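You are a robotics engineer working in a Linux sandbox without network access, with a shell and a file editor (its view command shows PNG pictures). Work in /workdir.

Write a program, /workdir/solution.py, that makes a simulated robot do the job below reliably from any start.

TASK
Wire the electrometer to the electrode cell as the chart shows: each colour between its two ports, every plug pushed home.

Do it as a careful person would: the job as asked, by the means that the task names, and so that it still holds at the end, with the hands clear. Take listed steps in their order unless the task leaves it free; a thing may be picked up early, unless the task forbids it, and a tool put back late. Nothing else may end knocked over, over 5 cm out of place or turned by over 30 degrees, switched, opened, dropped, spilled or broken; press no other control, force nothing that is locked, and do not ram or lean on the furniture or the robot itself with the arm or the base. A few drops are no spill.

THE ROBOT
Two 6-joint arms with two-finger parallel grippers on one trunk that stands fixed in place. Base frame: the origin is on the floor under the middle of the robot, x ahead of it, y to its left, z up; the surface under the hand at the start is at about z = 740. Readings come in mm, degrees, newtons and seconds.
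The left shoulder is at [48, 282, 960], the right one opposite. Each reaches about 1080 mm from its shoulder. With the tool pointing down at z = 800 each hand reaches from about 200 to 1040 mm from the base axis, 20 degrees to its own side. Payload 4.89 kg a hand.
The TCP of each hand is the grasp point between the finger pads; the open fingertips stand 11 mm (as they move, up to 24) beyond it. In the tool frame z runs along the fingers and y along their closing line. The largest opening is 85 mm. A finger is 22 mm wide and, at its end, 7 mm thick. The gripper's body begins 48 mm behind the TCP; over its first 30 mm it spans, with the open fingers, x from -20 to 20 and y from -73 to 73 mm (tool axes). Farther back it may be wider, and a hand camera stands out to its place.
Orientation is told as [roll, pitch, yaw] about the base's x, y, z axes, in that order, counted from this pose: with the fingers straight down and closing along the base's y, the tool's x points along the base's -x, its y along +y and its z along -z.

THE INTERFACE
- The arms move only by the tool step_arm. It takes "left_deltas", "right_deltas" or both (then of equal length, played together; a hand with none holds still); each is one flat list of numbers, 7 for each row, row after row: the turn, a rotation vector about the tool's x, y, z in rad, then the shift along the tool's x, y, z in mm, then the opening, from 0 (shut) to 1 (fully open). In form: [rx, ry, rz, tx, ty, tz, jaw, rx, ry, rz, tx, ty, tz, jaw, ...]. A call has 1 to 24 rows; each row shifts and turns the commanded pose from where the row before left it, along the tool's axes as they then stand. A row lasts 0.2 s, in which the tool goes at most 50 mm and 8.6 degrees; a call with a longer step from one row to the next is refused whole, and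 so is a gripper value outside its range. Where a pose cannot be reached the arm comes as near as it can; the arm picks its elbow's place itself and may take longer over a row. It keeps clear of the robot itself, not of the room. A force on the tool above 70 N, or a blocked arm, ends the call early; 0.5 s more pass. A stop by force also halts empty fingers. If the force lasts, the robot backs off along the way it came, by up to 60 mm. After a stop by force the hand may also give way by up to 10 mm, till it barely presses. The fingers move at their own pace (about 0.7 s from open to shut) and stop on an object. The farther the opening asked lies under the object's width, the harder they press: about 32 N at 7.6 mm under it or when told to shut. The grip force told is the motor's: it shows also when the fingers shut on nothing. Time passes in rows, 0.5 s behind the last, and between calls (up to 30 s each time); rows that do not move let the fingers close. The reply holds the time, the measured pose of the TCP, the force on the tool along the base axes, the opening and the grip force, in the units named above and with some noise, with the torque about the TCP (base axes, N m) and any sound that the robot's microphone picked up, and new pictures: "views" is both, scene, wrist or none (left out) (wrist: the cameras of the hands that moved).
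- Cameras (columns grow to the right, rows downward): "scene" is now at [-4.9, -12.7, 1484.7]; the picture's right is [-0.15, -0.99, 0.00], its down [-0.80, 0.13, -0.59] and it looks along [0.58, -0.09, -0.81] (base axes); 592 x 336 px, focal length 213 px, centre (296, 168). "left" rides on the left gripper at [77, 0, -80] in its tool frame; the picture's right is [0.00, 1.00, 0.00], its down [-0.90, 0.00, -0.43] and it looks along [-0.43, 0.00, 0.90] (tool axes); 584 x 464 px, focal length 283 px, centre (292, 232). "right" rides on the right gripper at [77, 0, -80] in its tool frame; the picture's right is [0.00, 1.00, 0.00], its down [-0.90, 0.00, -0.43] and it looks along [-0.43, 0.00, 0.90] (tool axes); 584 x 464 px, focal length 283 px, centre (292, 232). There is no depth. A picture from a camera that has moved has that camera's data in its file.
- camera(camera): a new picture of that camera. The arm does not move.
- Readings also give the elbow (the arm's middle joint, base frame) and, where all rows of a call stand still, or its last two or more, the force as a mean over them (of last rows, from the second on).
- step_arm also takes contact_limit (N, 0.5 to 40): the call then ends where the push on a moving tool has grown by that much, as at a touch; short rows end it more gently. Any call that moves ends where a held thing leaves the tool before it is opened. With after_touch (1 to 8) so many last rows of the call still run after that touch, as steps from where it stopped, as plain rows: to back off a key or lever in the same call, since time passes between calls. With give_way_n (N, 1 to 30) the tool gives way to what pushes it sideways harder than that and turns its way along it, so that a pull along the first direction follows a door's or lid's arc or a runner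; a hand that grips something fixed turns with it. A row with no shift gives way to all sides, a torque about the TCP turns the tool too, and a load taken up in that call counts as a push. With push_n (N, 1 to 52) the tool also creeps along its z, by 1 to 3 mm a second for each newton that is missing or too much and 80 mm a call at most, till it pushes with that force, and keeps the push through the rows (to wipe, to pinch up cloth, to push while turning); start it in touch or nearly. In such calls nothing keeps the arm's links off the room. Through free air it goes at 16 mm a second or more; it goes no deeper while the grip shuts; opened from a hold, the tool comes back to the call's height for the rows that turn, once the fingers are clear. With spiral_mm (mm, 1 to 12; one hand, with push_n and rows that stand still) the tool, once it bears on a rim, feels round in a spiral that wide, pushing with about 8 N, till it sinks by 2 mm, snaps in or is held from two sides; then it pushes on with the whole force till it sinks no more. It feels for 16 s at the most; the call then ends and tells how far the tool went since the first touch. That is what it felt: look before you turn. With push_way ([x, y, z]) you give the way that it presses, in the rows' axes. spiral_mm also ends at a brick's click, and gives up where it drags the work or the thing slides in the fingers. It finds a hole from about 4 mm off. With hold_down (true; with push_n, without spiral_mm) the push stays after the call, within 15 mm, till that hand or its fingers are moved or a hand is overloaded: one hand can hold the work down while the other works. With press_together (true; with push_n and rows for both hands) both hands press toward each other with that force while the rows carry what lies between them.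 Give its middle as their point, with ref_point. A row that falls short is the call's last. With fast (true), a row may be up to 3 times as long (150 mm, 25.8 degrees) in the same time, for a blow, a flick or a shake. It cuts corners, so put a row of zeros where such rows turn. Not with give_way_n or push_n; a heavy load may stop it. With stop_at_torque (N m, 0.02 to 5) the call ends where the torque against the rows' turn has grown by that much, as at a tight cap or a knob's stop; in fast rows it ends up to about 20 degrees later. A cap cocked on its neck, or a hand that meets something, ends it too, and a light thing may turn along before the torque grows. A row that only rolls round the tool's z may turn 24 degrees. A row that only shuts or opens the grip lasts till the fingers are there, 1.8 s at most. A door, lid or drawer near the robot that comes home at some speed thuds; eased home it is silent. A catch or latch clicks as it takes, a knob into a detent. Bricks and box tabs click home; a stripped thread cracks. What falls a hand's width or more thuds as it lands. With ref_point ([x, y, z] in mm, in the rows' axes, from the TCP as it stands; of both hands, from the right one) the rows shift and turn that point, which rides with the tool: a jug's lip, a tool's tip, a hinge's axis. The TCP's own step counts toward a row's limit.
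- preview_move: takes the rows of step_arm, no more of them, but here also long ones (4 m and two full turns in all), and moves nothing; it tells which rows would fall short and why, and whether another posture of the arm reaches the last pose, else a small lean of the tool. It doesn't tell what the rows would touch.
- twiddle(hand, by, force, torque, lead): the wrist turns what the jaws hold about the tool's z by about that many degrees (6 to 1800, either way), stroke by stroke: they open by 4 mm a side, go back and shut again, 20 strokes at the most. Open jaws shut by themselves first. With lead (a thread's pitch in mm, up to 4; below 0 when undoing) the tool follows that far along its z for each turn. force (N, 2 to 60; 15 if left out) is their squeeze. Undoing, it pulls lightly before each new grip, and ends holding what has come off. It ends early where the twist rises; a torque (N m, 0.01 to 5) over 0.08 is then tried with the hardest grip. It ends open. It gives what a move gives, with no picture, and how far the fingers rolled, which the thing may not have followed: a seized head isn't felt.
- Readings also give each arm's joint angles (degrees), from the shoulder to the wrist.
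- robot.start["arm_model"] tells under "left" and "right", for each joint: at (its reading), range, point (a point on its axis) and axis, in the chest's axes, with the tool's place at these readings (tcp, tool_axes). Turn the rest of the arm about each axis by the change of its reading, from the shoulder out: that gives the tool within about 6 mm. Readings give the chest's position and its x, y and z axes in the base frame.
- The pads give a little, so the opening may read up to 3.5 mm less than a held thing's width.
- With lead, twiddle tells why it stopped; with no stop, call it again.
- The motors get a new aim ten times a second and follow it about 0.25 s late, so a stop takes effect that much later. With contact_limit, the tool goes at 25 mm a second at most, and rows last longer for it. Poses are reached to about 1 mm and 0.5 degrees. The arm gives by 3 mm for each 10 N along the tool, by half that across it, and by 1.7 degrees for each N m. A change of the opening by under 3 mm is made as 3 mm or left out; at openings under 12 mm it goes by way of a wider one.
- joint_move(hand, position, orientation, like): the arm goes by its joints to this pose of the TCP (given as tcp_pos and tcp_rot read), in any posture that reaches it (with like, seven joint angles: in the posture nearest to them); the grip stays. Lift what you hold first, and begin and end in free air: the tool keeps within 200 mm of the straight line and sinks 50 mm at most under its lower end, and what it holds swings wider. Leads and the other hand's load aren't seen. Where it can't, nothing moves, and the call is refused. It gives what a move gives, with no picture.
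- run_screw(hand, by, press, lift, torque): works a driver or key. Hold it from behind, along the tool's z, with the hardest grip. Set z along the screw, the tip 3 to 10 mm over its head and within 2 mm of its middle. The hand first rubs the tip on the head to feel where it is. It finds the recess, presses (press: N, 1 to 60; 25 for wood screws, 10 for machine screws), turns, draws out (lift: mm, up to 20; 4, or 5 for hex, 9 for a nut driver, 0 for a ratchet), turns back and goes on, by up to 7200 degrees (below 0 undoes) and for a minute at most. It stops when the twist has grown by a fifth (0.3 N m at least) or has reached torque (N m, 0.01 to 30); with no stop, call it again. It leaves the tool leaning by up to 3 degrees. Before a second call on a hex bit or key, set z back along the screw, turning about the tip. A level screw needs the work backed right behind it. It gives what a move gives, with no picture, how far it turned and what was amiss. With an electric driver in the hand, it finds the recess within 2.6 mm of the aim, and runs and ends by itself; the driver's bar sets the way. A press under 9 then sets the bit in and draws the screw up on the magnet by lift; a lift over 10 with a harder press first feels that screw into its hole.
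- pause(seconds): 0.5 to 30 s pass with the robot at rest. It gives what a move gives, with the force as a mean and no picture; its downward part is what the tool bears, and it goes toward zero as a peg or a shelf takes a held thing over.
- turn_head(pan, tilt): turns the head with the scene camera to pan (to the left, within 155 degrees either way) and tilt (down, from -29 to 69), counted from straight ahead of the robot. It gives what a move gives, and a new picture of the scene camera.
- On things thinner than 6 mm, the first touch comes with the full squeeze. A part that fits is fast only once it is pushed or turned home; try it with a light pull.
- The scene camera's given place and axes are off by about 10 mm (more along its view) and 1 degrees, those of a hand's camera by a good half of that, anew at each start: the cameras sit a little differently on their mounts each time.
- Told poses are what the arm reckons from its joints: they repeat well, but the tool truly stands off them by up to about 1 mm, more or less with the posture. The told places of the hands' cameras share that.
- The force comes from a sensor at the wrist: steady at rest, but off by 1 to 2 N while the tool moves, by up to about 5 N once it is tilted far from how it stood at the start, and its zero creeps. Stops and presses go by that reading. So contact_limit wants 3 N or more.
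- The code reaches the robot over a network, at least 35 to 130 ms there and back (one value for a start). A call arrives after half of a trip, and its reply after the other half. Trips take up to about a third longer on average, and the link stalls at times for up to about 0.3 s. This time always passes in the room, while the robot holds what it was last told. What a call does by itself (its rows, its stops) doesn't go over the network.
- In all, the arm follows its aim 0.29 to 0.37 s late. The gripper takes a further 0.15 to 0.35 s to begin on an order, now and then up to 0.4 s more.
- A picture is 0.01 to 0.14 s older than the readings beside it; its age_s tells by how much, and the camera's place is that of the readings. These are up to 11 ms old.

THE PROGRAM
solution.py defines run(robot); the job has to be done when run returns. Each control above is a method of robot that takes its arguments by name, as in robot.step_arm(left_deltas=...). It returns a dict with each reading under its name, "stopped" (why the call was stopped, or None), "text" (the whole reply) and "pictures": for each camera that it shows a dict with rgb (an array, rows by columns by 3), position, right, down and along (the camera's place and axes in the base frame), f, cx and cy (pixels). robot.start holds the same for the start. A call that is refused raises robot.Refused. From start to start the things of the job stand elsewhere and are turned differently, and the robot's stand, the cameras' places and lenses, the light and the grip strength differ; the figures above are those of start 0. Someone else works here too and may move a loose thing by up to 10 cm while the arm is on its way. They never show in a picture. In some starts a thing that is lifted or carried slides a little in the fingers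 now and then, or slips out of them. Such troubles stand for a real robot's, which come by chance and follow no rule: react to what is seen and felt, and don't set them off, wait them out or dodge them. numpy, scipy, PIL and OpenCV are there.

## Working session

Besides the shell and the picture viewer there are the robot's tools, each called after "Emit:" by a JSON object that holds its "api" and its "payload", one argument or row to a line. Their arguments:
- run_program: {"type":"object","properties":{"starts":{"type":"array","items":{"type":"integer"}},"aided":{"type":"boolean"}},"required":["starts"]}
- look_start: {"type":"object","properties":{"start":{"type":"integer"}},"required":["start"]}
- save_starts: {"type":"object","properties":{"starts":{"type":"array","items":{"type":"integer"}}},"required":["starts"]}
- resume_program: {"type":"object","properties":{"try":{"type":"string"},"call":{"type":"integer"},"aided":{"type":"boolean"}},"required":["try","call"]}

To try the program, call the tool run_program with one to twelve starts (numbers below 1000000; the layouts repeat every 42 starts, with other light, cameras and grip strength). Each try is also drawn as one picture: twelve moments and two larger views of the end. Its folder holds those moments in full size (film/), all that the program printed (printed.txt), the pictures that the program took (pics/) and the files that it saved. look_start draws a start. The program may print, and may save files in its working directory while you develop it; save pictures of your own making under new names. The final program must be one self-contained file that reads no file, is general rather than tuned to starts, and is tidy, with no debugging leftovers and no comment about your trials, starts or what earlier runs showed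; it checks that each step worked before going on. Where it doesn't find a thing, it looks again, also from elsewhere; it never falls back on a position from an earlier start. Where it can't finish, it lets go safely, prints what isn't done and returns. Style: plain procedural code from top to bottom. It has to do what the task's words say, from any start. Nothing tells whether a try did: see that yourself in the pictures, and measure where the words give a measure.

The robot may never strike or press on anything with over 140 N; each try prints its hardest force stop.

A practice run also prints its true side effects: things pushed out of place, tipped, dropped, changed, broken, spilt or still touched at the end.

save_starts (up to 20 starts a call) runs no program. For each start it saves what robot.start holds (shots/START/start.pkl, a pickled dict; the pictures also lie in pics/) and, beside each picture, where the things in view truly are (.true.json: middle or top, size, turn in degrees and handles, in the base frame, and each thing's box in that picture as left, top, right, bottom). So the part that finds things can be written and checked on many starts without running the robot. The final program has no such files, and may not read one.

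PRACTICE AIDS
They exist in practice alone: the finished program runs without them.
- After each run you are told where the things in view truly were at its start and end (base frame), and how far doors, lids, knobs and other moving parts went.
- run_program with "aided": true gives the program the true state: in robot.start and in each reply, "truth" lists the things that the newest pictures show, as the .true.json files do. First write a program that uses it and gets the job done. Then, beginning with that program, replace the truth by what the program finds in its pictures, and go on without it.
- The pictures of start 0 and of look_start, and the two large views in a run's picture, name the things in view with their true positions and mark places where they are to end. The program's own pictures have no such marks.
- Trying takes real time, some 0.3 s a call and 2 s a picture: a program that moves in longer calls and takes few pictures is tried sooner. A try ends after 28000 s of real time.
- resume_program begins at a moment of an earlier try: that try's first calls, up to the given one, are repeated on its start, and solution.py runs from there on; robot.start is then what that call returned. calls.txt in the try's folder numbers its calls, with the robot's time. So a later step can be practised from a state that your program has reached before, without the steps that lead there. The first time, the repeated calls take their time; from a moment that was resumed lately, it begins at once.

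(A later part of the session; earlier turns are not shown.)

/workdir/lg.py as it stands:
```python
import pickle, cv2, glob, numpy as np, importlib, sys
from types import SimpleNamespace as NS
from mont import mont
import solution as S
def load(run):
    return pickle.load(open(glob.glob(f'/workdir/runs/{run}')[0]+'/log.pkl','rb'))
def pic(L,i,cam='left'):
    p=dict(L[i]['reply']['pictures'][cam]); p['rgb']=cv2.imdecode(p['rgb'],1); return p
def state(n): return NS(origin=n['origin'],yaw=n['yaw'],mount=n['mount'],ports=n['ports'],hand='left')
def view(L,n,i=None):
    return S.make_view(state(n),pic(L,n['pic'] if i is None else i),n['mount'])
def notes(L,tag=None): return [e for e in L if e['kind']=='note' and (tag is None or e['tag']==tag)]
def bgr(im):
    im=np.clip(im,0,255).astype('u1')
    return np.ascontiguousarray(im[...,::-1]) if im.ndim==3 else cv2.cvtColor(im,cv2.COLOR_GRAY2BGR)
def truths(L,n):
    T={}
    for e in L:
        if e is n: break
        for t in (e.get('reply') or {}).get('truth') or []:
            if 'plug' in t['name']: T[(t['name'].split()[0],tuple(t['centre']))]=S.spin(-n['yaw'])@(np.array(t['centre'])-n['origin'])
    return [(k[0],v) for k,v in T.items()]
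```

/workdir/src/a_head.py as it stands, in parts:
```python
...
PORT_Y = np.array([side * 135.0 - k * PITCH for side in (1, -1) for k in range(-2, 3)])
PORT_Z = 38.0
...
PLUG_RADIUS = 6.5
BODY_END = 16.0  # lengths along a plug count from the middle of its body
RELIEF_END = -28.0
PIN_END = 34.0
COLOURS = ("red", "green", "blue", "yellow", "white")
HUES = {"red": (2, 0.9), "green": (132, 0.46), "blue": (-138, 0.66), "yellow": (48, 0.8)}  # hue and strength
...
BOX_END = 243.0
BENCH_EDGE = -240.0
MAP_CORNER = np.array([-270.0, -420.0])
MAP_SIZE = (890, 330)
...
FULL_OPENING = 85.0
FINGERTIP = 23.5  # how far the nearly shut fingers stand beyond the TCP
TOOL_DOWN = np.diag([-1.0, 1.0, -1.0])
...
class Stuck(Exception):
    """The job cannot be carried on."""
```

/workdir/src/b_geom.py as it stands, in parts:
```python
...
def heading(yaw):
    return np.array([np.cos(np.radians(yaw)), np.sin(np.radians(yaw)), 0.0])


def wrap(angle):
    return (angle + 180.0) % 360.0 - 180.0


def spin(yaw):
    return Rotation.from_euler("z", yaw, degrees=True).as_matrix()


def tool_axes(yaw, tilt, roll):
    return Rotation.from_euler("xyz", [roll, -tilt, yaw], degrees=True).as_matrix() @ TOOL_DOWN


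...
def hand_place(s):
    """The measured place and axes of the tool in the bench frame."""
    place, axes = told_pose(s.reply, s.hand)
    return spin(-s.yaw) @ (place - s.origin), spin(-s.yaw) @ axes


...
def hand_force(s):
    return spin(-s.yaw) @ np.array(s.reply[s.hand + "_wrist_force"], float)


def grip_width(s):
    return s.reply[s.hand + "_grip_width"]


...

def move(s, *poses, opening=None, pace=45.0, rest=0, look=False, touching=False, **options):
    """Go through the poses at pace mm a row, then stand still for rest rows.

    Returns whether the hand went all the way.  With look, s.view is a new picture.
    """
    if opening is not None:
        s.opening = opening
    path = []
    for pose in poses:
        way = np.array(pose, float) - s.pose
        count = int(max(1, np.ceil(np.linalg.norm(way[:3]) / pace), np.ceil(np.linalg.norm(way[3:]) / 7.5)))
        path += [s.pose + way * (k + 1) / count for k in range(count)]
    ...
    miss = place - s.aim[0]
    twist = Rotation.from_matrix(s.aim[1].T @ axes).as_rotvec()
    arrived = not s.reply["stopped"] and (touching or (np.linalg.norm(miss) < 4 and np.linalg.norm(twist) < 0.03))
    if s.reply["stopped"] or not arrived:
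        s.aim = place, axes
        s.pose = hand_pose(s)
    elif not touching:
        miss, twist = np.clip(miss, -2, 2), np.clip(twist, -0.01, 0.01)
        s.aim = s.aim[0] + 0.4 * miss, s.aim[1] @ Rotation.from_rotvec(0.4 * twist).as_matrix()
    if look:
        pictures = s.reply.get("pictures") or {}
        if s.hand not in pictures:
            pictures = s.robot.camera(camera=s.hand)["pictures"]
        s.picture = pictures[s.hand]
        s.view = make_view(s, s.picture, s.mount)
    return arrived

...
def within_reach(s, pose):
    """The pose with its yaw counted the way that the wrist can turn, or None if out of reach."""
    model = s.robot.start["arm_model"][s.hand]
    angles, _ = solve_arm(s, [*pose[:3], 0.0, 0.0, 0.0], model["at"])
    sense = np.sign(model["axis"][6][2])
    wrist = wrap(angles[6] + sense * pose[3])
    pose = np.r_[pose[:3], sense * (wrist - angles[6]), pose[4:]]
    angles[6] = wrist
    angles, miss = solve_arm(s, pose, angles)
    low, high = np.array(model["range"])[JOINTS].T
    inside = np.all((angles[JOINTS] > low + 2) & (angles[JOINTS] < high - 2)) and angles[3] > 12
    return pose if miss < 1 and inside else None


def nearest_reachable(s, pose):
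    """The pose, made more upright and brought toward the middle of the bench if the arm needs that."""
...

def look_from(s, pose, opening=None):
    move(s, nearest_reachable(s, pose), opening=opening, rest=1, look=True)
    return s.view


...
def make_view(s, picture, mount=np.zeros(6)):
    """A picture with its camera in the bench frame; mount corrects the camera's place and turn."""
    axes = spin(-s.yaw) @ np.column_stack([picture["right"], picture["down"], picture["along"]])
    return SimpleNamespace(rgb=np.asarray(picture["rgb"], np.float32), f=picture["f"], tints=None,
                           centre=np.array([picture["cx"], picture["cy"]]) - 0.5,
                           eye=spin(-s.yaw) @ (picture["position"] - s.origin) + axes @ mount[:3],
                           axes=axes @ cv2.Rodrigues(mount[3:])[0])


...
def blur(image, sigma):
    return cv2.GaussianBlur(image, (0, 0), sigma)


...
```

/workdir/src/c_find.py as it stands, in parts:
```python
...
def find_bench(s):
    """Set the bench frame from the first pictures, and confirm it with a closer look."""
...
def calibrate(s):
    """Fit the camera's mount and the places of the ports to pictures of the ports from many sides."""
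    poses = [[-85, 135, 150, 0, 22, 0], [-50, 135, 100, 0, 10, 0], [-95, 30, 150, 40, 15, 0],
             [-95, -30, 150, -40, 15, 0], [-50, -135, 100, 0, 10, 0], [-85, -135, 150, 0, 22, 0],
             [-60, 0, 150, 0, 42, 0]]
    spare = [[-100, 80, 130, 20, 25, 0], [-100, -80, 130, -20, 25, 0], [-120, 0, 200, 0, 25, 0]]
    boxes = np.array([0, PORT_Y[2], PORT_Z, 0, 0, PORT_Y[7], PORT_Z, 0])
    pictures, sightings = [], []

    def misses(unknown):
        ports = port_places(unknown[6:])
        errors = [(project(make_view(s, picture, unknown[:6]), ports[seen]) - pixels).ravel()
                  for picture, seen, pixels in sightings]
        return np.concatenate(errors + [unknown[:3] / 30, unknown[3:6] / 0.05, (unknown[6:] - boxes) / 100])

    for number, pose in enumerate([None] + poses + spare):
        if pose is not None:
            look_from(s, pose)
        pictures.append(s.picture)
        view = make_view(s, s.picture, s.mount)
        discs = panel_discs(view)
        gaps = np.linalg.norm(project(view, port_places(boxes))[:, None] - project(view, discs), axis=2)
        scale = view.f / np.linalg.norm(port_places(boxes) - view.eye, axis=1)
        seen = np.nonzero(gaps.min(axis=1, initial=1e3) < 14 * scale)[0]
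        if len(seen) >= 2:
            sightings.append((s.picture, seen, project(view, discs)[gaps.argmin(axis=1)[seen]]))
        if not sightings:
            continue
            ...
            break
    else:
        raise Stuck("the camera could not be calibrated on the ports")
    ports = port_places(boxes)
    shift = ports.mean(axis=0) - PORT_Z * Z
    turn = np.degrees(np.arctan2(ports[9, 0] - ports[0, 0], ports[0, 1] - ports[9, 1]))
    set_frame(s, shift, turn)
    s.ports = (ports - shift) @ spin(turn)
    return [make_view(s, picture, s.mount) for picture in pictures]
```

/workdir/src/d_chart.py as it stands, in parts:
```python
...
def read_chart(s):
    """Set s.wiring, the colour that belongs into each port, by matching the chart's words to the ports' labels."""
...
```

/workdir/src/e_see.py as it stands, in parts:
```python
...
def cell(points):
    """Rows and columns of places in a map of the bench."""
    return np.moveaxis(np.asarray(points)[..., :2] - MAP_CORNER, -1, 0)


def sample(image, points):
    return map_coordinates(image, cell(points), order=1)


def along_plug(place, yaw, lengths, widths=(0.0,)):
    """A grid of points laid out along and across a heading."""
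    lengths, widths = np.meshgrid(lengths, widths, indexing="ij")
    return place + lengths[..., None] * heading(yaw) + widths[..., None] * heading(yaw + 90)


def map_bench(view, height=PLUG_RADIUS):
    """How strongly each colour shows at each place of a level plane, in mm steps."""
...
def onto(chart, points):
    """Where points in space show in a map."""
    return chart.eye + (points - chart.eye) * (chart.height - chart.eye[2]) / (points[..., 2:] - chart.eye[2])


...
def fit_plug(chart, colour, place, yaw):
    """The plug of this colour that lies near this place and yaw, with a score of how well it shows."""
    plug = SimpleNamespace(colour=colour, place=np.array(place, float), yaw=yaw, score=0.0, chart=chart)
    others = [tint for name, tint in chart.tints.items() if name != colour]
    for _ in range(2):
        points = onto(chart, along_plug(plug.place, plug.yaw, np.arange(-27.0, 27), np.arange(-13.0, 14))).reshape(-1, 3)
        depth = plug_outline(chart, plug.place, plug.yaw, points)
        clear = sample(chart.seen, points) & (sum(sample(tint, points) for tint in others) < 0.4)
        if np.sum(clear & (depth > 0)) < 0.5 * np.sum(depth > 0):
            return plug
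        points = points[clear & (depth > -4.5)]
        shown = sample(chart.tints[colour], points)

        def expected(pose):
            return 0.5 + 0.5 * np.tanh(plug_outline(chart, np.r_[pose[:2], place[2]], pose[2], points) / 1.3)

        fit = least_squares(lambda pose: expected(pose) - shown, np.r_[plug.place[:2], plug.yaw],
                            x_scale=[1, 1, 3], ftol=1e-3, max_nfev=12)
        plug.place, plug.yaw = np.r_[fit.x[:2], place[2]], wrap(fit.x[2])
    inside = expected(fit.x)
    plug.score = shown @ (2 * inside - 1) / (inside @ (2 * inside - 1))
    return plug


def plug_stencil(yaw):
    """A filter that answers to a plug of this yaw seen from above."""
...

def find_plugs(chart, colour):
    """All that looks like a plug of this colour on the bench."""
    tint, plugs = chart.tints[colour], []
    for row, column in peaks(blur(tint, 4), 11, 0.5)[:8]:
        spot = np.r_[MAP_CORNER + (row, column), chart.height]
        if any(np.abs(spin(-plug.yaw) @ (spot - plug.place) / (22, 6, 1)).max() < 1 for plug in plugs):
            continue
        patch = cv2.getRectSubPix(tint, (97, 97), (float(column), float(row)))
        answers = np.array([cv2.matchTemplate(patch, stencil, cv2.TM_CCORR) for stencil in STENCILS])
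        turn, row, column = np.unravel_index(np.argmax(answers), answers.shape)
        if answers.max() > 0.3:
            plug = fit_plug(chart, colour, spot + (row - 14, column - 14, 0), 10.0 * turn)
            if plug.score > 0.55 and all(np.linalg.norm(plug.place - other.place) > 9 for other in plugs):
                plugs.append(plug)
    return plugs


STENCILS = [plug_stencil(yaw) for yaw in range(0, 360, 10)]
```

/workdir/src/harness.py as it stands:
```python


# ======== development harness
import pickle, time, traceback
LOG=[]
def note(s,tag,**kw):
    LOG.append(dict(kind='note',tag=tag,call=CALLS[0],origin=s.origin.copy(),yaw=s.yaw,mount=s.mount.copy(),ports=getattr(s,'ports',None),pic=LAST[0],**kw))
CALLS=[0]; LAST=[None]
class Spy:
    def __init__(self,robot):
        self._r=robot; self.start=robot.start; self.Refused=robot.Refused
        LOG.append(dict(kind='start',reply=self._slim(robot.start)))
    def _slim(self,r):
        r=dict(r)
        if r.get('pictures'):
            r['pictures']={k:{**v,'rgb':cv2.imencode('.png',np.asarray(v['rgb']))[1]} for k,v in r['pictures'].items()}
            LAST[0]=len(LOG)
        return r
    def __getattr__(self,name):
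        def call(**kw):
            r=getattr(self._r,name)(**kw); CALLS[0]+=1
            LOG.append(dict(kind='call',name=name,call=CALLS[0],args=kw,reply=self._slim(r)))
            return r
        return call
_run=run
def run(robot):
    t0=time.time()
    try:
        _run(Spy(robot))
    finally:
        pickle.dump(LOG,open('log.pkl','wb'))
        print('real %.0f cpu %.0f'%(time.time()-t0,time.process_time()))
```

```bash
cd /workdir && python3 - <<'E'
p='/workdir/src/e_see.py'; t=open(p).read()
i=t.index('def find_plugs'); 
t=t[:i]+'''STENCILS = [plug_stencil(yaw) for yaw in range(0, 360, 10)]


def find_plugs(chart, colour, seated=()):
    """All that looks like a plug of this colour on the bench, apart from those seated at the given places."""
    tint, plugs = chart.tints[colour].copy(), []

    def erase(place, yaw):
        corners = onto(chart, along_plug(place, yaw, [RELIEF_END, BODY_END + 3], [-PLUG_RADIUS, PLUG_RADIUS]))
        cv2.fillConvexPoly(tint, np.int32(cell(corners.reshape(4, 3)[[0, 1, 3, 2]])[::-1].T.round()), 0)

    for place in seated:
        erase(place, 0.0)
    for _ in range(5):
        _, peak, _, (column, row) = cv2.minMaxLoc(blur(tint, 4))
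        if peak < 0.48:
            break
        patch = cv2.getRectSubPix(tint, (97, 97), (float(column), float(row)))
        answers = np.array([cv2.matchTemplate(patch, stencil, cv2.TM_CCORR) for stencil in STENCILS])
        turn, down, across = np.unravel_index(np.argmax(answers), answers.shape)
        plug = fit_plug(chart, colour, np.r_[MAP_CORNER + (row + down - 14, column + across - 14), chart.height], 10.0 * turn)
        if plug.score > 0.62 and answers.max() > 0.35:
            plugs.append(plug)
            erase(plug.place, plug.yaw)
        cv2.circle(tint, (column, row), 5, 0, -1)
    return plugs


def merge_maps(s, charts):
    """Set the colours and the clutter on the bench, each place from the nearest map that shows it."""
    x, y = np.ogrid[:MAP_SIZE[1], :MAP_SIZE[0]]
    ranges = [np.where(c.seen, (x + MAP_CORNER[0] - c.eye[0]) ** 2 + (y + MAP_CORNER[1] - c.eye[1]) ** 2 + c.eye[2] ** 2, 1e9)
              for c in charts]
    nearest = np.argmin(ranges, axis=0)
    s.tints = {colour: np.choose(nearest, [c.tints[colour] for c in charts]) for colour in COLOURS}
    s.clutter = blur(np.max(list(s.tints.values()), axis=0), 0.8)
    s.lumps = cv2.morphologyEx(s.clutter, cv2.MORPH_OPEN, cv2.getStructuringElement(cv2.MORPH_ELLIPSE, (9, 9)))


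def seat(s, port):
    """The place of a plug that is home in this port."""
    return s.ports[port] - BODY_END * X


def seat_gap(s, chart, port):
    """How far the plug in this port stands out, or None if no plug shows there."""
    fits = [fit_plug(chart, s.wiring[port], seat(s, port) - gap * X, 0.0) for gap in (0, 10)]
    plug = max(fits, key=lambda fit: fit.score)
    gap, aside, _ = seat(s, port) - plug.place
    note(s, "gap", port=port, gap=gap, aside=aside, score=plug.score, turn=plug.yaw)
    return gap if plug.score > 0.5 and abs(aside) < 4 and abs(plug.yaw) < 15 and gap < PIN_END - BODY_END else None


def survey(s, aside=0.0):
    """Look the bench over: set s.gaps for the plugs in ports, and s.loose, the plugs on the bench."""
    sides = sorted((175, -175), key=lambda y: abs(y - s.pose[1]))
    views = []
    for y in sides:
        views.append(look_from(s, [-58 - abs(aside), y + aside, 240, 0, -9, 0], GRIP_OPENING))
        note(s, "survey")
    raised = [map_bench(view, PORT_Z) for view in views] if s.gaps else []
    for port in list(s.gaps):
        gap = seat_gap(s, min(raised, key=lambda chart: abs(chart.eye[1] - PORT_Y[port])), port)
        if gap is None or gap > HOME_GAP:
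            gap = seat_gap(s, map_bench(look_from(s, [5, PORT_Y[port], 150, 0, 0, 0]), PORT_Z), port)
        s.gaps[port] = gap
    s.gaps = {port: gap for port, gap in s.gaps.items() if gap is not None}
    s.charts = [map_bench(view) for view in views]
    merge_maps(s, s.charts)
    s.loose = []
    for colour in COLOURS:
        seated = [seat(s, port) - gap * X for port, gap in s.gaps.items() if s.wiring[port] == colour]
        sightings = [plug for chart in s.charts for plug in find_plugs(chart, colour, seated)] if len(seated) < 2 else []
        plugs = []
        for plug in sorted(sightings, key=lambda p: np.linalg.norm(p.place - p.chart.eye) / 500 - min(p.score, 0.9)):
            if all(np.abs(spin(-other.yaw) @ (plug.place - other.place) / (25, 8, 1)).max() > 1 for other in plugs):
                plugs.append(plug)
        s.loose += plugs[:2 - len(seated)]


def trace_cord(s, colour, place, yaw):
    """Places and headings at 5 mm steps along the cord that leaves a place toward this yaw."""
    tint, turns, path, unseen = blur(s.tints[colour], 1.2), np.arange(-30.0, 31.0, 5.0), [], 0
    while unseen < 6 and len(path) < CORD_LENGTH / 5:
        shown = np.array([sample(tint, along_plug(place, yaw + turn, np.arange(3.0, 16, 2))).mean() for turn in turns])
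        yaw += turns[np.argmax(shown - np.abs(turns) / 300)]
        place = place + 5 * heading(yaw)
        unseen = 0 if sample(tint, place[None])[0] > 0.2 else unseen + 1
        path.append((np.r_[place[:2], CORD_RADIUS], yaw))
    return path[:len(path) - unseen]


'''
t=t.replace('''        if np.sum(clear & (depth > 0)) < 0.5 * np.sum(depth > 0):
            return plug
''','''        if np.mean(clear[depth > 0]) < 0.5 or np.mean(sample(chart.seen, points)[depth > 0]) < 0.8:
            return plug
''')
open(p,'w').write(t)

p='/workdir/src/b_geom.py'; t=open(p).read()
t=t.replace("look=False, touching=False, **options):","look=False, touching=False, trim=0.4, **options):")
t=t.replace("s.aim[0] + 0.4 * miss, s.aim[1] @ Rotation.from_rotvec(0.4 * twist)","s.aim[0] + trim * miss, s.aim[1] @ Rotation.from_rotvec(trim * twist)")
t=t.replace("""    Returns whether the hand went all the way.  With look, s.view is a new picture.""","""    Returns whether the hand went all the way.  With look, s.view is a new picture.  Unless the hand
    is touching, the share trim of the arm's drift is made up for in the next move.""")
t=t.replace("and angles[3] > 12\n    return pose if miss < 1 and inside else None","\n    return pose if miss < 1 and inside and angles[3] > 12 and angles[1] > -42 else None").replace("high - 2)) \n","high - 2))\n")
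t=t.replace('''def look_from(s, pose, opening=None):
    move(s, nearest_reachable(s, pose), opening=opening, rest=1, look=True)
    return s.view
''','''def drawn_back(pose, distance):
    """The pose moved back along the fingers."""
    return np.r_[pose[:3] - distance * tool_axes(*pose[3:])[:, 2], pose[3:]]


def look_from(s, pose, opening=None):
    """A picture from this pose or one near it; the hand first rises clear of the leads."""
    for detour in ([], [[-70, -60, 190, 0, 0, 0]]):
        rise = [drawn_back(s.pose, TRAVEL_HEIGHT - s.pose[2])] if s.pose[2] < TRAVEL_HEIGHT - 5 else []
        if move(s, *rise, *detour, nearest_reachable(s, pose), opening=opening, rest=1, look=True):
            break
    return s.view
''').replace(", tints=None,",",")
open(p,'w').write(t)

p='/workdir/src/a_head.py'; t=open(p).read()
t=t.replace('''COLOURS =''','''CORD_RADIUS = 2.0
CORD_LENGTH = 520.0
HOME_GAP = 2.5  # a plug that seems to stand out by no more than this is home
COLOURS =''')
t=t.replace('''FINGERTIP =''','''GRIP_OPENING = 21.0
TRAVEL_HEIGHT = 95.0
CARRY_HEIGHT = 62.0
FINGERTIP =''')
open(p,'w').write(t)
E
cat > src/f_plan.py <<'E'
# ---------------------------------------------------------------- planning

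def fixed_obstacles():
    """Points on the boxes, on the cell's lid and knob, and on the apparatus to the left."""
    def block(xs, ys, zs):
        return np.array(list(product(xs, ys, zs)), float)

    fronts = np.r_[np.arange(-BOX_END, -26, 8), np.arange(27, BOX_END + 1, 8)]
    return np.vstack([block([0], fronts, [15, 35, 55, 68, 78]), block([20, 45, 70], fronts[::2], [78]),
                      block([10, 45], np.arange(-165, -100, 15), [90]), block([30, 50], [-145, -125], [106]),
                      block(np.arange(-150, 40, 10), [403], [8, 20]), block(np.arange(-150, 40, 15), [432], [45, 75]),
                      block(np.arange(-70, 40, 15), [408], np.arange(40, 260, 25))])


OBSTACLES = fixed_obstacles()


def obstacles_near(s, place, but=None):
    """Points on all that the hand must not touch near a place, apart from one plug."""
    lengths, widths = np.arange(-24.0, 17, 8), [-PLUG_RADIUS, 0, PLUG_RADIUS]
    parts = [along_plug(seat(s, port), 0, np.arange(-48.0, 17, 8), widths) for port in s.gaps]
    parts += [along_plug(plug.place, plug.yaw, lengths, widths) for plug in s.loose if plug is not but]
    points = np.vstack([OBSTACLES] + [part.reshape(-1, 3) + rise * Z for part in parts for rise in (0, 4)])
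    return points[np.linalg.norm((points - place)[:, :2], axis=1) < 160]


def clearance(pose, opening, points):
    """About how far the hand and its camera stay from these points."""
    x, y, z = ((points - pose[:3]) @ tool_axes(*pose[3:])).T
    back = FINGERTIP - z
    depth = np.interp(back, [0, 38, 42, 68, 72, 105, 110], [11, 11, 15, 15, 20, 20, 45])
    width = opening / 2 + np.interp(back, [0, 7, 30, 45, 55, 68, 90], [7, 14, 16, 33, 37, 44, 55])
    hand = np.max([np.abs(x) - depth, 0.85 * (np.abs(y) - width), -back], axis=0)
    camera = np.max([np.abs(x - 65) - 40, np.abs(y) - 25, z + 60], axis=0)
    return np.minimum(hand, camera).min(initial=50.0)


def make_grip(s, place, yaw, tilt, roll, radius, lift, points):
    """A grip on a round thing lying at this place, with the fingertips lift above the bench; None if it collides.

    Its cost tells how doubtful it is, its cover how far the fingertips reach past the thing's axis.
    """
    fingers = tool_axes(yaw, tilt, roll)[:, 2]
    tips = lift + 11 * abs(np.sin(np.radians(tilt))) + (radius + 7) * abs(np.sin(np.radians(roll)))
    cover = (tips - radius) / fingers[2]
    pose = np.r_[place + (cover - FINGERTIP) * fingers, yaw, tilt, roll]
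    opening = GRIP_OPENING - 2 * (PLUG_RADIUS - radius)
    room = clearance(pose, opening, points)
    if room < 0.5:
        return None
    widths = np.arange(radius + 2.5, opening / 2 + 9, 1.5)
    footprints = along_plug(place, yaw, np.arange(-12.0, 13, 2), np.r_[-widths, widths])
    in_the_way = sample(s.clutter if lift < 2 * CORD_RADIUS else s.lumps, footprints).max()
    cost = 70 * np.clip(4 * in_the_way - 1, 0, 1) + 2 * max(0.0, 4 - room)
    for failed in s.failed:
        cost += 8 * (np.linalg.norm(pose[:3] - failed[:3]) < 20) + 25 * (np.abs(pose[:3] - failed[:3]).max() < 2.5)
    return SimpleNamespace(pose=pose, opening=opening, cover=cover, cost=cost, lift=lift)


def foreign_colour(s, colour, points):
    return max(sample(tint, points).max() for name, tint in s.tints.items() if name != colour)


def plug_grips(s, plug):
    """The ways to take a plug by its body, the best first; a firm one will do for pushing it home."""
    points, grips = obstacles_near(s, plug.place, plug), []
    leans = [(8, 0, 0.3), (0, 0, 0.3), (0, 0, 4.3)] + [(0, roll, 0.0) for roll in (-25, -20, -15, -10, -5, 5, 10, 15, 20, 25)]
    for offset in (-6, -1, -11, 6, -16):
        place = plug.place + offset * heading(plug.yaw)
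        crossed = foreign_colour(s, plug.colour, along_plug(place, plug.yaw, np.arange(-13.0, 14, 2), [-3, 3])) > 0.4
        for tilt, roll, lift in leans:
            grip = make_grip(s, place, plug.yaw, tilt, roll, PLUG_RADIUS, lift, points)
            if grip:
                grip.firm = grip.cover > 3 and -12 < offset < (0 if tilt else -5)
                grip.cost += 70 * crossed + 0.5 * abs(offset + 6) + 3 * max(0.0, 5 - grip.cover) + (tilt == 0)
                grips.append(grip)
    return sorted(grips, key=lambda grip: grip.cost)


def cord_grips(s, colour, path):
    """The ways to take a cord that runs along this path; each tells how far along the path it lies."""
    grips = []
    for step, (place, yaw) in list(enumerate(path))[2:60:2]:
        if foreign_colour(s, colour, along_plug(place, yaw, np.arange(-12.0, 13, 2))) > 0.4 or place[0] < BENCH_EDGE + 8:
            continue
        points = obstacles_near(s, place)
        for turn, roll in product((180, 0), (0, -8, 8)):
            grip = make_grip(s, place, yaw + turn, 0, roll, CORD_RADIUS, -0.5, points)
            if grip:
                grip.length = 5.0 * (step + 1)
                grip.cost += 0.12 * grip.length + abs(roll) + (turn == 0)
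                grips.append(grip)
    return grips


def first_reachable(s, grips):
    """The first grip that the arm can reach, with its pose turned as the wrist has to."""
    for grip, turn in product(grips[:12], (0, 7, -7)):
        pose = within_reach(s, grip.pose + (0, 0, 0, turn, 0, 0))
        if pose is not None and within_reach(s, drawn_back(pose, HOVER)) is not None:
            grip.pose = pose
            return grip
    return None


def hindrance(s, port, plug):
    """How much this plug and its cord, once in the port, would be in the way of plugs that lie near the panels."""
    cost = 0.0
    for other in s.loose:
        if other is not plug:
            x, y, _ = other.place
            passed = min(PORT_Y[port], plug.place[1]) + 25 < y < max(PORT_Y[port], plug.place[1]) - 25
            cost += np.interp(-x, [75, 105], [1, 0]) * max(np.interp(abs(y - PORT_Y[port]), [45, 95], [40, 0]), 20 * passed)
    return cost


def free_spot(s, colour, place, yaws, least):
    """A clear place and a yaw for a plug, no nearer than least to where it is now."""
    anchors = [seat(s, port) for port in s.gaps if s.wiring[port] == colour]
    crowding = blur(s.clutter + 3 * s.lumps, 4)
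    spots = []
    for x, y in product(np.arange(-190.0, -95, 10), np.arange(-300.0, 310, 15)):
        spot = np.array([x, y, PLUG_RADIUS])
        distance = np.linalg.norm(spot - place)
        if distance < least or any(np.linalg.norm(spot - anchor) > CORD_LENGTH - 110 for anchor in anchors):
            continue
        for yaw in yaws(spot):
            crowd = sample(crowding, along_plug(spot, yaw, np.arange(-40.0, 41, 10), [-20, -10, 0, 10, 20])).mean()
            spots.append((1200 * crowd + 0.4 * distance + 0.3 * abs(x + 125) + 0.2 * abs(wrap(yaw - yaws(spot)[0])), x, y, yaw))
    for _, x, y, yaw in sorted(spots)[:30]:
        if within_reach(s, [x, y, 25, yaw, 0, 0]) is not None:
            return np.array([x, y, PLUG_RADIUS]), yaw
    return np.array([-125.0, 0.0, PLUG_RADIUS]), 0.0


def lost_cord(s, colour):
    """The cord of a plug that does not show, traced back from where it was last seen."""
    ends = [(plug.place, plug.yaw) for plug in s.loose if plug.colour == colour]
    ends += [(onto(min(s.charts, key=lambda c: abs(c.eye[1] - PORT_Y[port])), seat(s, port)), 0.0)
             for port in s.gaps if s.wiring[port] == colour]
    if ends:
        path = trace_cord(s, colour, ends[0][0] + RELIEF_END * heading(ends[0][1]), ends[0][1] + 180)
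    else:
        _, _, _, (column, row) = cv2.minMaxLoc(blur(s.tints[colour], 2))
        start = np.r_[MAP_CORNER + (row, column), CORD_RADIUS]
        path = max((trace_cord(s, colour, start, yaw) for yaw in range(0, 360, 45)), key=len)
    return [(place, yaw + 180) for place, yaw in path[::-1]]


def list_steps(s):
    """All that could be done next, as (cost, action, its arguments)."""
    steps = [(10 * s.setbacks[port] - 50, push_again, (port,)) for port, gap in s.gaps.items() if gap > HOME_GAP]
    for plug in s.loose:
        ports = [port for port, colour in s.wiring.items() if colour == plug.colour and port not in s.gaps]
        grips = plug_grips(s, plug)
        firm, loose = first_reachable(s, [grip for grip in grips if grip.firm]), first_reachable(s, grips)
        urgency = np.interp(-plug.place[0], [30, 90, 105, 220], [0, 6, 30, 38]) - 6 * (len(ports) == 1)
        if firm:
            steps += [(urgency + firm.cost + hindrance(s, port, plug) + 8 * s.setbacks[port]
                       + abs(PORT_Y[port] - plug.place[1]) / 100, connect, (plug, firm, port)) for port in ports]
        if loose:
            steps.append((urgency + loose.cost + 18, shift_plug, (plug, loose)))
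        if not loose or loose.cost > 25:
            path = trace_cord(s, plug.colour, plug.place + RELIEF_END * heading(plug.yaw), plug.yaw + 180)
            grip = first_reachable(s, sorted(cord_grips(s, plug.colour, path), key=lambda grip: grip.cost))
            if grip:
                steps.append((urgency + grip.cost + 45, pull_cord, (plug.colour, plug.place, grip, 50)))
    for colour in COLOURS:
        if sum(plug.colour == colour for plug in s.loose) + sum(s.wiring[port] == colour for port in s.gaps) < 2:
            path = lost_cord(s, colour)
            grip = first_reachable(s, sorted(cord_grips(s, colour, path), key=lambda grip: grip.cost))
            if grip:
                steps.append((grip.cost + 90, pull_cord, (colour, path[0][0], grip, 90)))
    return steps


E
cat > src/g_act.py <<'E'
# ---------------------------------------------------------------- handling the leads

def close_on(s, grip):
    """Lower the open fingers onto a grip and shut them; returns whether they got down."""
    down = move(s, drawn_back(grip.pose, HOVER), grip.pose, opening=grip.opening, pace=6, touching=True, contact_limit=10)
    if not down and s.pose[2] > grip.pose[2] + 4.5:
        return False
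    move(s, grip.pose if down else drawn_back(s.pose, 0.5), opening=0, rest=2, touching=True)
    return True


def holds_plug(s):
    return 11.0 < grip_width(s) < 14.3


def let_go(s, opening=GRIP_OPENING):
    move(s, s.pose, opening=opening, rest=2, touching=True)


def take_plug(s, plug, grip, firm):
    """Look at the plug again from close by, grip it and draw it from under any cord; returns whether it is held."""
    look_from(s, drawn_back(grip.pose, HOVER), GRIP_OPENING)
    chart = map_bench(s.view)
    seen = fit_plug(chart, plug.colour, plug.place, plug.yaw)
    note(s, "hover", colour=plug.colour, was=(plug.place, plug.yaw), now=(seen.place, seen.yaw), score=seen.score)
    if seen.score < 0.55:
        s.failed.append(grip.pose)
        return False
    plug.place, plug.yaw = seen.place, seen.yaw
    merge_maps(s, s.charts + [chart])
    better = first_reachable(s, [other for other in plug_grips(s, plug) if other.firm or not firm])
    if not better or better.cost > grip.cost + 40 or abs(better.pose[3] - grip.pose[3]) > 30:
        s.failed.append(grip.pose)
        return False
    note(s, "grip", pose=better.pose, cost=better.cost, cover=better.cover)
    if not (close_on(s, better) and holds_plug(s)):
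        s.failed.append(better.pose)
        let_go(s)
        return False
    place, axes = hand_place(s)
    s.held = SimpleNamespace(offset=axes.T @ (plug.place - place) * (1, 0, 1), tilt=better.pose[4], grip=better.pose)
    withdrawn = s.pose + np.r_[4 * Z - 42 * heading(plug.yaw), 0, 0, 0]
    over_pin = sample(s.clutter, along_plug(plug.place, plug.yaw, np.arange(23.0, PIN_END, 2), [-5, 5])).max(axis=0).min() > 0.45
    over_body = foreign_colour(s, plug.colour, along_plug(plug.place, plug.yaw, np.arange(0.0, 24, 2))) > 0.4
    if (over_pin or over_body) and clearance(withdrawn, GRIP_OPENING, obstacles_near(s, withdrawn[:3], plug)) > 0:
        move(s, s.pose + np.r_[4 * Z, 0, 0, 0], withdrawn, pace=12)
    return holds_plug(s)


def holding_pose(s, place, yaw):
    """The pose of the hand that brings the held plug to this place and yaw."""
    return np.r_[place - tool_axes(yaw, s.held.tilt, 0) @ s.held.offset, yaw, s.held.tilt, 0]


def carry(s, place, yaw, **options):
    """Lift the held plug over the others, and bring it to this place and yaw."""
    goal = holding_pose(s, place, yaw)
    turned = within_reach(s, goal)
    goal = goal if turned is None else turned
    height = goal[2] + CARRY_HEIGHT - place[2]
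    lifted = drawn_back(s.pose, height - s.pose[2])
    clear = np.r_[min(lifted[0], -60), lifted[1], height, lifted[3], goal[4:]]
    arrived = move(s, lifted, clear, np.r_[goal[:2], height, goal[3:]], goal, pace=32, **options)
    return arrived and holds_plug(s)


def lay_down(s, colour, place, yaw):
    """Put the held plug down at a clear spot."""
    def yaws(_):
        nearest = np.clip(wrap(yaw), -90, 90)
        return [nearest, 0.6 * nearest, 0.2 * nearest]

    spot, yaw = free_spot(s, colour, place, yaws, 25)
    note(s, "lay", spot=spot, turn=yaw)
    if carry(s, spot + 8 * Z, yaw) or grip_width(s) > 3:
        move(s, s.pose - np.r_[0, 0, s.pose[2] - holding_pose(s, spot, yaw)[2] - 0.5, 0, 0, 0], pace=6, contact_limit=5)
    let_go(s)


def shift_plug(s, plug, grip):
    """Move a plug that is awkward to take, or in the way, to a clear spot."""
    if take_plug(s, plug, grip, firm=False):
        s.failed.append(s.held.grip)
        lay_down(s, plug.colour, plug.place, plug.yaw)


def pull_cord(s, colour, end, grip, least):
    """Draw a plug that cannot be taken into the open by its cord."""
    def yaws(spot):
        return [np.degrees(np.arctan2(end[1] - spot[1], end[0] - spot[0]))]

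    s.failed.append(grip.pose)
    look_from(s, drawn_back(grip.pose, HOVER), grip.opening)
    note(s, "cord", pose=grip.pose)
    if close_on(s, grip) and grip_width(s) > 1.5:
        spot, yaw = free_spot(s, colour, end, yaws, least)
        goal = np.clip(spot - (grip.length - RELIEF_END) * heading(yaw), (BENCH_EDGE + 25, -350, 0), (-90, 330, 10))
        lifted = drawn_back(s.pose, 18)
        turn = np.clip(wrap(2 * (yaw - lifted[3])) / 2, -60, 60)
        goal = nearest_reachable(s, [*goal[:2], lifted[2], lifted[3] + turn, 0, 0])
        away = np.r_[min(lifted[0], -70), lifted[1:]]
        move(s, lifted, away, goal, goal - np.r_[12 * Z, 0, 0, 0], pace=6, contact_limit=8)
    let_go(s, grip.opening)


def push_home(s, port, slant, rest_force):
    """Push the held plug, whose pin is in the port, till it snaps in; returns whether it went home."""
    s.heard = []
    for beyond in (4, 7, 10):
        went = move(s, holding_pose(s, seat(s, port) + slant + beyond * X, 0), pace=5, touching=True, contact_limit=34)
        gap = holding_pose(s, seat(s, port), 0)[0] - hand_place(s)[0][0]
        note(s, "push", gap=gap, force=hand_force(s) - rest_force, heard=list(s.heard))
        if s.heard or not went or (rest_force - hand_force(s))[0] > 28:
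            break
    return any("snap" in sound for sound in s.heard) or gap < 1


def release(s):
    """Stop pushing and open the fingers."""
    place, _ = hand_place(s)
    move(s, np.r_[place - 0.5 * X, s.pose[3:]], opening=GRIP_OPENING, rest=3, touching=True)


def connect(s, plug, grip, port):
    """Take a plug from the bench and push it home in its port."""
    if not take_plug(s, plug, grip, firm=True):
        return let_go(s) if s.opening == 0 else None
    before = seat(s, port) - (PIN_END - BODY_END + 8) * X
    if carry(s, before, 0, rest=2, trim=0.9, look=True):
        note(s, "inhand", held=s.held.__dict__, port=port, colour=plug.colour)
        rest_force = hand_force(s)
        for aside, up in SEARCH:
            slant = np.array([0.0, aside, up])
            back = np.r_[holding_pose(s, before, 0)[0], s.pose[1:]]
            move(s, back, holding_pose(s, before + slant, 0), holding_pose(s, before + slant + 14 * X, 0),
                 pace=7, rest=1, touching=True)
            note(s, "probe", slant=slant, force=hand_force(s) - rest_force)
            if not holds_plug(s):
                break
            if (rest_force - hand_force(s))[0] < 10.5 and push_home(s, port, slant, rest_force):
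                s.gaps[port] = 0.0
                return release(s)
        move(s, np.r_[holding_pose(s, before, 0)[0] - 15, s.pose[1:]], pace=10)
    s.setbacks[port] += 1
    if grip_width(s) > 3:
        return lay_down(s, plug.colour, before, 0.0)
    return let_go(s)


def push_again(s, port):
    """Take hold of a plug that stands out of its port, and push it home."""
    s.setbacks[port] += 1
    place = seat(s, port) - s.gaps[port] * X
    pose = np.r_[place - 6 * X + (4.5 - FINGERTIP) * tool_axes(0, 8, 0)[:, 2], 0, 8, 0]
    look_from(s, drawn_back(pose, HOVER), GRIP_OPENING)
    rest_force = hand_force(s)
    if close_on(s, SimpleNamespace(pose=pose, opening=GRIP_OPENING)) and holds_plug(s):
        s.held = SimpleNamespace(offset=tool_axes(*pose[3:]).T @ (place - pose[:3]), tilt=pose[4])
        push_home(s, port, np.zeros(3), rest_force)
    release(s)


E
cat > src/z_run.py <<'E'
# ---------------------------------------------------------------- the job

def open_ports(s):
    return [port for port in s.wiring if s.gaps.get(port, np.inf) > HOME_GAP]


def wire_up(s):
    """Look, do the most promising step, and so on till every plug is seen to be home."""
    idle = 0
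    for _ in range(ROUNDS):
        survey(s, aside=(0, 40, -40)[idle % 3])
        if not open_ports(s):
            return
        steps = list_steps(s)
        idle = 0 if steps else idle + 1
        if idle > 3:
            break
        if steps:
            cost, action, arguments = min(steps, key=lambda step: step[0])
            note(s, "step", action=action.__name__, cost=cost, what=arguments, steps=steps)
            action(s, *arguments)
    raise Stuck("no way was found to go on")


def run(robot):
    s = SimpleNamespace(robot=robot, reply=robot.start, mount=np.zeros(6), heard=[],
                        wiring={}, gaps={}, loose=[], failed=[], setbacks=[0] * len(PORT_Y))
    find_bench(s)
    calibrate(s)
    note(s, "cal")
    read_chart(s)
    print(s.wiring)
    wire_up(s)
    print("All ten plugs are home.")
E
python3 - <<'E'
p='/workdir/src/a_head.py'; t=open(p).read()
t=t.replace('''FINGERTIP =''','''HOVER = 42.0
ROUNDS = 45
SEARCH = [(0, 0), (0, -3), (0, 3), (3, 0), (-3, 0), (0, -6), (0, 6)]  # where to feel for a port, aside and up
FINGERTIP =''')
open(p,'w').write(t)
p='/workdir/src/c_find.py'; t=open(p).read()
t=t.replace("    return [make_view(s, picture, s.mount) for picture in pictures]\n","").replace("        pictures.append(s.picture)\n","").replace("pictures, sightings = [], []","sightings = []")
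open(p,'w').write(t)
p='/workdir/src/harness.py'; t=open(p).read()
t=t.replace('''def note(s,tag,**kw):
''','''def _short(v):
    if isinstance(v,SimpleNamespace):
        if hasattr(v,'colour'): return '%s@%s/%.0f'%(v.colour,v.place[:2].round().astype(int).tolist(),v.yaw)
        return 'grip(c%.0f t%.0f r%.0f l%.0f)'%(v.cost,v.pose[4],v.pose[5],v.lift)
    if isinstance(v,np.ndarray): return str(v.round(1).tolist())
    if isinstance(v,(tuple,list)): return '('+' '.join(_short(x) for x in v)+')'
    if isinstance(v,(float,np.floating)): return '%.2f'%v
    if callable(v): return v.__name__
    return str(v)
TXT=open('notes.txt','w')
def note(s,tag,**kw):
    if tag=='step':
        kw['steps']=[_short(x) for x in sorted(kw['steps'],key=lambda x:x[0])[:12]]; kw['what']=_short(kw['what'])
        kw['loose']=[(p.colour,p.place.copy(),p.yaw,p.score) for p in s.loose]; kw['gaps']=dict(s.gaps); kw['failed']=list(s.failed); kw['setbacks']=list(s.setbacks); kw['wiring']=s.wiring
    print(CALLS[0],'t%.0f'%s.reply['t'],tag,*['%s=%s'%(k,_short(v)) for k,v in kw.items() if k not in('steps','loose','failed','wiring','held','setbacks','gaps')],file=TXT,flush=True)
''')
open(p,'w').write(t)
E
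sh build.sh; cat > t14.py <<'E'
from lg import *
import time
for r in sorted(glob.glob('runs/00[89]_*')):
    L=load(r[5:]); n=notes(L)[-1]; s=state(n); s.robot=NS(start=L[0]['reply']); s.reply={'t':0}
    s.wiring={1:'red',8:'red',3:'white',9:'white',2:'blue',5:'blue',0:'green',6:'green',4:'yellow',7:'yellow'}; s.gaps={}; s.failed=[]; s.setbacks=[0]*10; s.pose=np.zeros(6)
    vs=[view(L,m) for m in notes(L,'survey')]
    S.look_from=lambda *a: vs.pop(); S.note=lambda *a,**k:None
    t=time.time(); S.survey(s); t1=time.time(); st=sorted(S.list_steps(s),key=lambda x:x[0])
    print(r,len(s.loose),'%.1f %.1f'%(t1-t,time.time()-t1)); 
    for x in st[:3]: print('    ',S._short(x))
t=time.time(); print(S.free_spot(s,'white',np.array([-40,-80,6.5]),lambda _:[90,54,18],25),time.time()-t)
E
python3 t14.py
```

```text
runs/008_start27 6 1.7 1.2
     (6.65 connect (white@[-72, -75]/97 grip(c1 t0 r-5 l0) 9))
     (23.19 shift_plug (white@[-72, -75]/97 grip(c1 t0 r-5 l0)))
     (23.33 shift_plug (yellow@[-75, 56]/-85 grip(c1 t8 r0 l0)))
runs/008_start7 10 1.7 0.4
     (7.09 connect (white@[-76, -59]/80 grip(c1 t8 r0 l0) 9))
     (13.30 connect (white@[-40, -64]/80 grip(c11 t0 r-15 l0) 9))
     (22.45 shift_plug (yellow@[-64, 105]/-101 grip(c1 t0 r5 l0)))
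runs/008_start8 10 2.5 0.5
     (7.93 connect (white@[-89, -103]/94 grip(c1 t8 r0 l0) 9))
     (8.74 connect (white@[-53, -99]/94 grip(c5 t0 r-10 l0) 9))
     (21.91 shift_plug (yellow@[-59, 43]/-91 grip(c1 t0 r5 l0)))
runs/009_start13 10 2.1 0.5
     (11.61 connect (white@[-85, -101]/90 grip(c5 t0 r-10 l0) 9))
     (22.17 shift_plug (yellow@[-62, 60]/-83 grip(c1 t0 r5 l0)))
     (28.41 shift_plug (white@[-85, -101]/90 grip(c5 t0 r-10 l0)))
runs/009_start14 10 1.7 0.6
     (5.70 connect (yellow@[-68, 147]/-92 grip(c1 t8 r0 l0) 4))
     (6.75 connect (white@[-48, -122]/61 grip(c4 t0 r-10 l0) 9))
     (7.39 connect (white@[-84, -104]/69 grip(c1 t8 r0 l0) 9))
runs/009_start20 10 1.8 0.6
     (6.09 connect (white@[-69, -84]/88 grip(c1 t8 r0 l0) 9))
     (13.01 connect (blue@[-86, 314]/90 grip(c6 t0 r10 l0) 2))
     (22.72 shift_plug (white@[-69, -84]/88 grip(c1 t8 r0 l0)))
runs/009_start23 10 2.5 0.4
     (6.23 connect (white@[-65, -33]/63 grip(c1 t8 r0 l0) 9))
     (16.86 connect (white@[-33, -49]/64 grip(c15 t0 r-15 l0) 9))
     (22.36 shift_plug (white@[-65, -33]/63 grip(c1 t8 r0 l0)))
runs/009_start25 10 2.1 0.7
     (6.10 connect (white@[-66, -91]/105 grip(c1 t0 r-5 l0) 9))
     (22.03 shift_plug (yellow@[-62, 22]/-68 grip(c1 t8 r0 l0)))
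     (22.79 shift_plug (white@[-66, -91]/105 grip(c1 t0 r-5 l0)))
runs/009_start3 10 2.3 0.3
     (9.11 connect (white@[-74, -81]/70 grip(c3 t0 r-10 l0) 9))
     (14.45 connect (white@[-41, -94]/66 grip(c12 t0 r-10 l0) 9))
     (22.58 shift_plug (yellow@[-67, 82]/-90 grip(c1 t8 r0 l0)))
runs/009_start9 10 2.0 0.6
     (7.19 connect (white@[-80, -91]/101 grip(c1 t8 r0 l0) 9))
     (13.06 connect (white@[-45, -83]/101 grip(c10 t0 r-10 l0) 9))
     (22.74 shift_plug (yellow@[-69, 61]/-83 grip(c1 t8 r0 l0)))
(array([-100. , -165. ,    6.5]), 90) 0.13093924522399902
```

Emit:
{"api": "run_program", "payload": {
  "starts": [3],
  "aided": true
}}

```text
start 3: the program ran to its end; ended at 893 s after 376 calls; force stops 0; side effects: none; picture: runs/010_start3/film.png
truly, at the start (base frame, mm): red test lead middle [384.0, 683.0, 743.0]; red plug middle [425.0, 527.0, 746.0], turned 0.0 degrees; red plug middle [389.0, 522.0, 746.0], turned -160.0 degrees; white test lead middle [466.0, 191.0, 743.0]; white plug middle [517.0, 343.0, 746.0], turned -18.0 degrees; white plug middle [549.0, 330.0, 746.0], turned 150.0 degrees; blue test lead middle [465.0, 604.0, 743.0]; blue plug middle [453.0, 765.0, 746.0], turned 162.0 degrees; blue plug middle [489.0, 764.0, 746.0], turned 7.0 degrees; green test lead middle [422.0, 176.0, 743.0]; green plug middle [431.0, 336.0, 746.0], turned -14.0 degrees; green plug middle [462.0, 332.0, 746.0], turned -1.0 degrees; yellow test lead middle [542.0, 662.0, 743.0]; yellow plug middle [558.0, 501.0, 746.0], turned -167.0 degrees; yellow plug middle [522.0, 501.0, 746.0], turned -174.0 degrees; air filter middle [480.0, 883.0, 760.0], turned -90.0 degrees
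truly, at the end (base frame, mm): red test lead middle [451.0, 425.0, 763.0]; red plug middle [577.0, 244.0, 778.0], turned -63.0 degrees; white test lead middle [467.0, 375.0, 760.0]; white plug middle [577.0, 201.0, 778.0], turned 86.0 degrees; blue test lead middle [436.0, 464.0, 755.0]; blue plug middle [577.0, 373.0, 778.0], turned 83.0 degrees; green test lead middle [472.0, 435.0, 767.0]; green plug middle [577.0, 330.0, 778.0], turned 92.0 degrees; yellow test lead middle [435.0, 401.0, 755.0]; yellow plug middle [577.0, 287.0, 778.0], turned -91.0 degrees
{1: 'red', 3: 'white', 2: 'blue', 0: 'green', 4: 'yellow', 8: 'red', 9: 'white', 5: 'blue', 6: 'green', 7: 'yellow'}
All ten plugs are home.
real 1469 cpu 138
```

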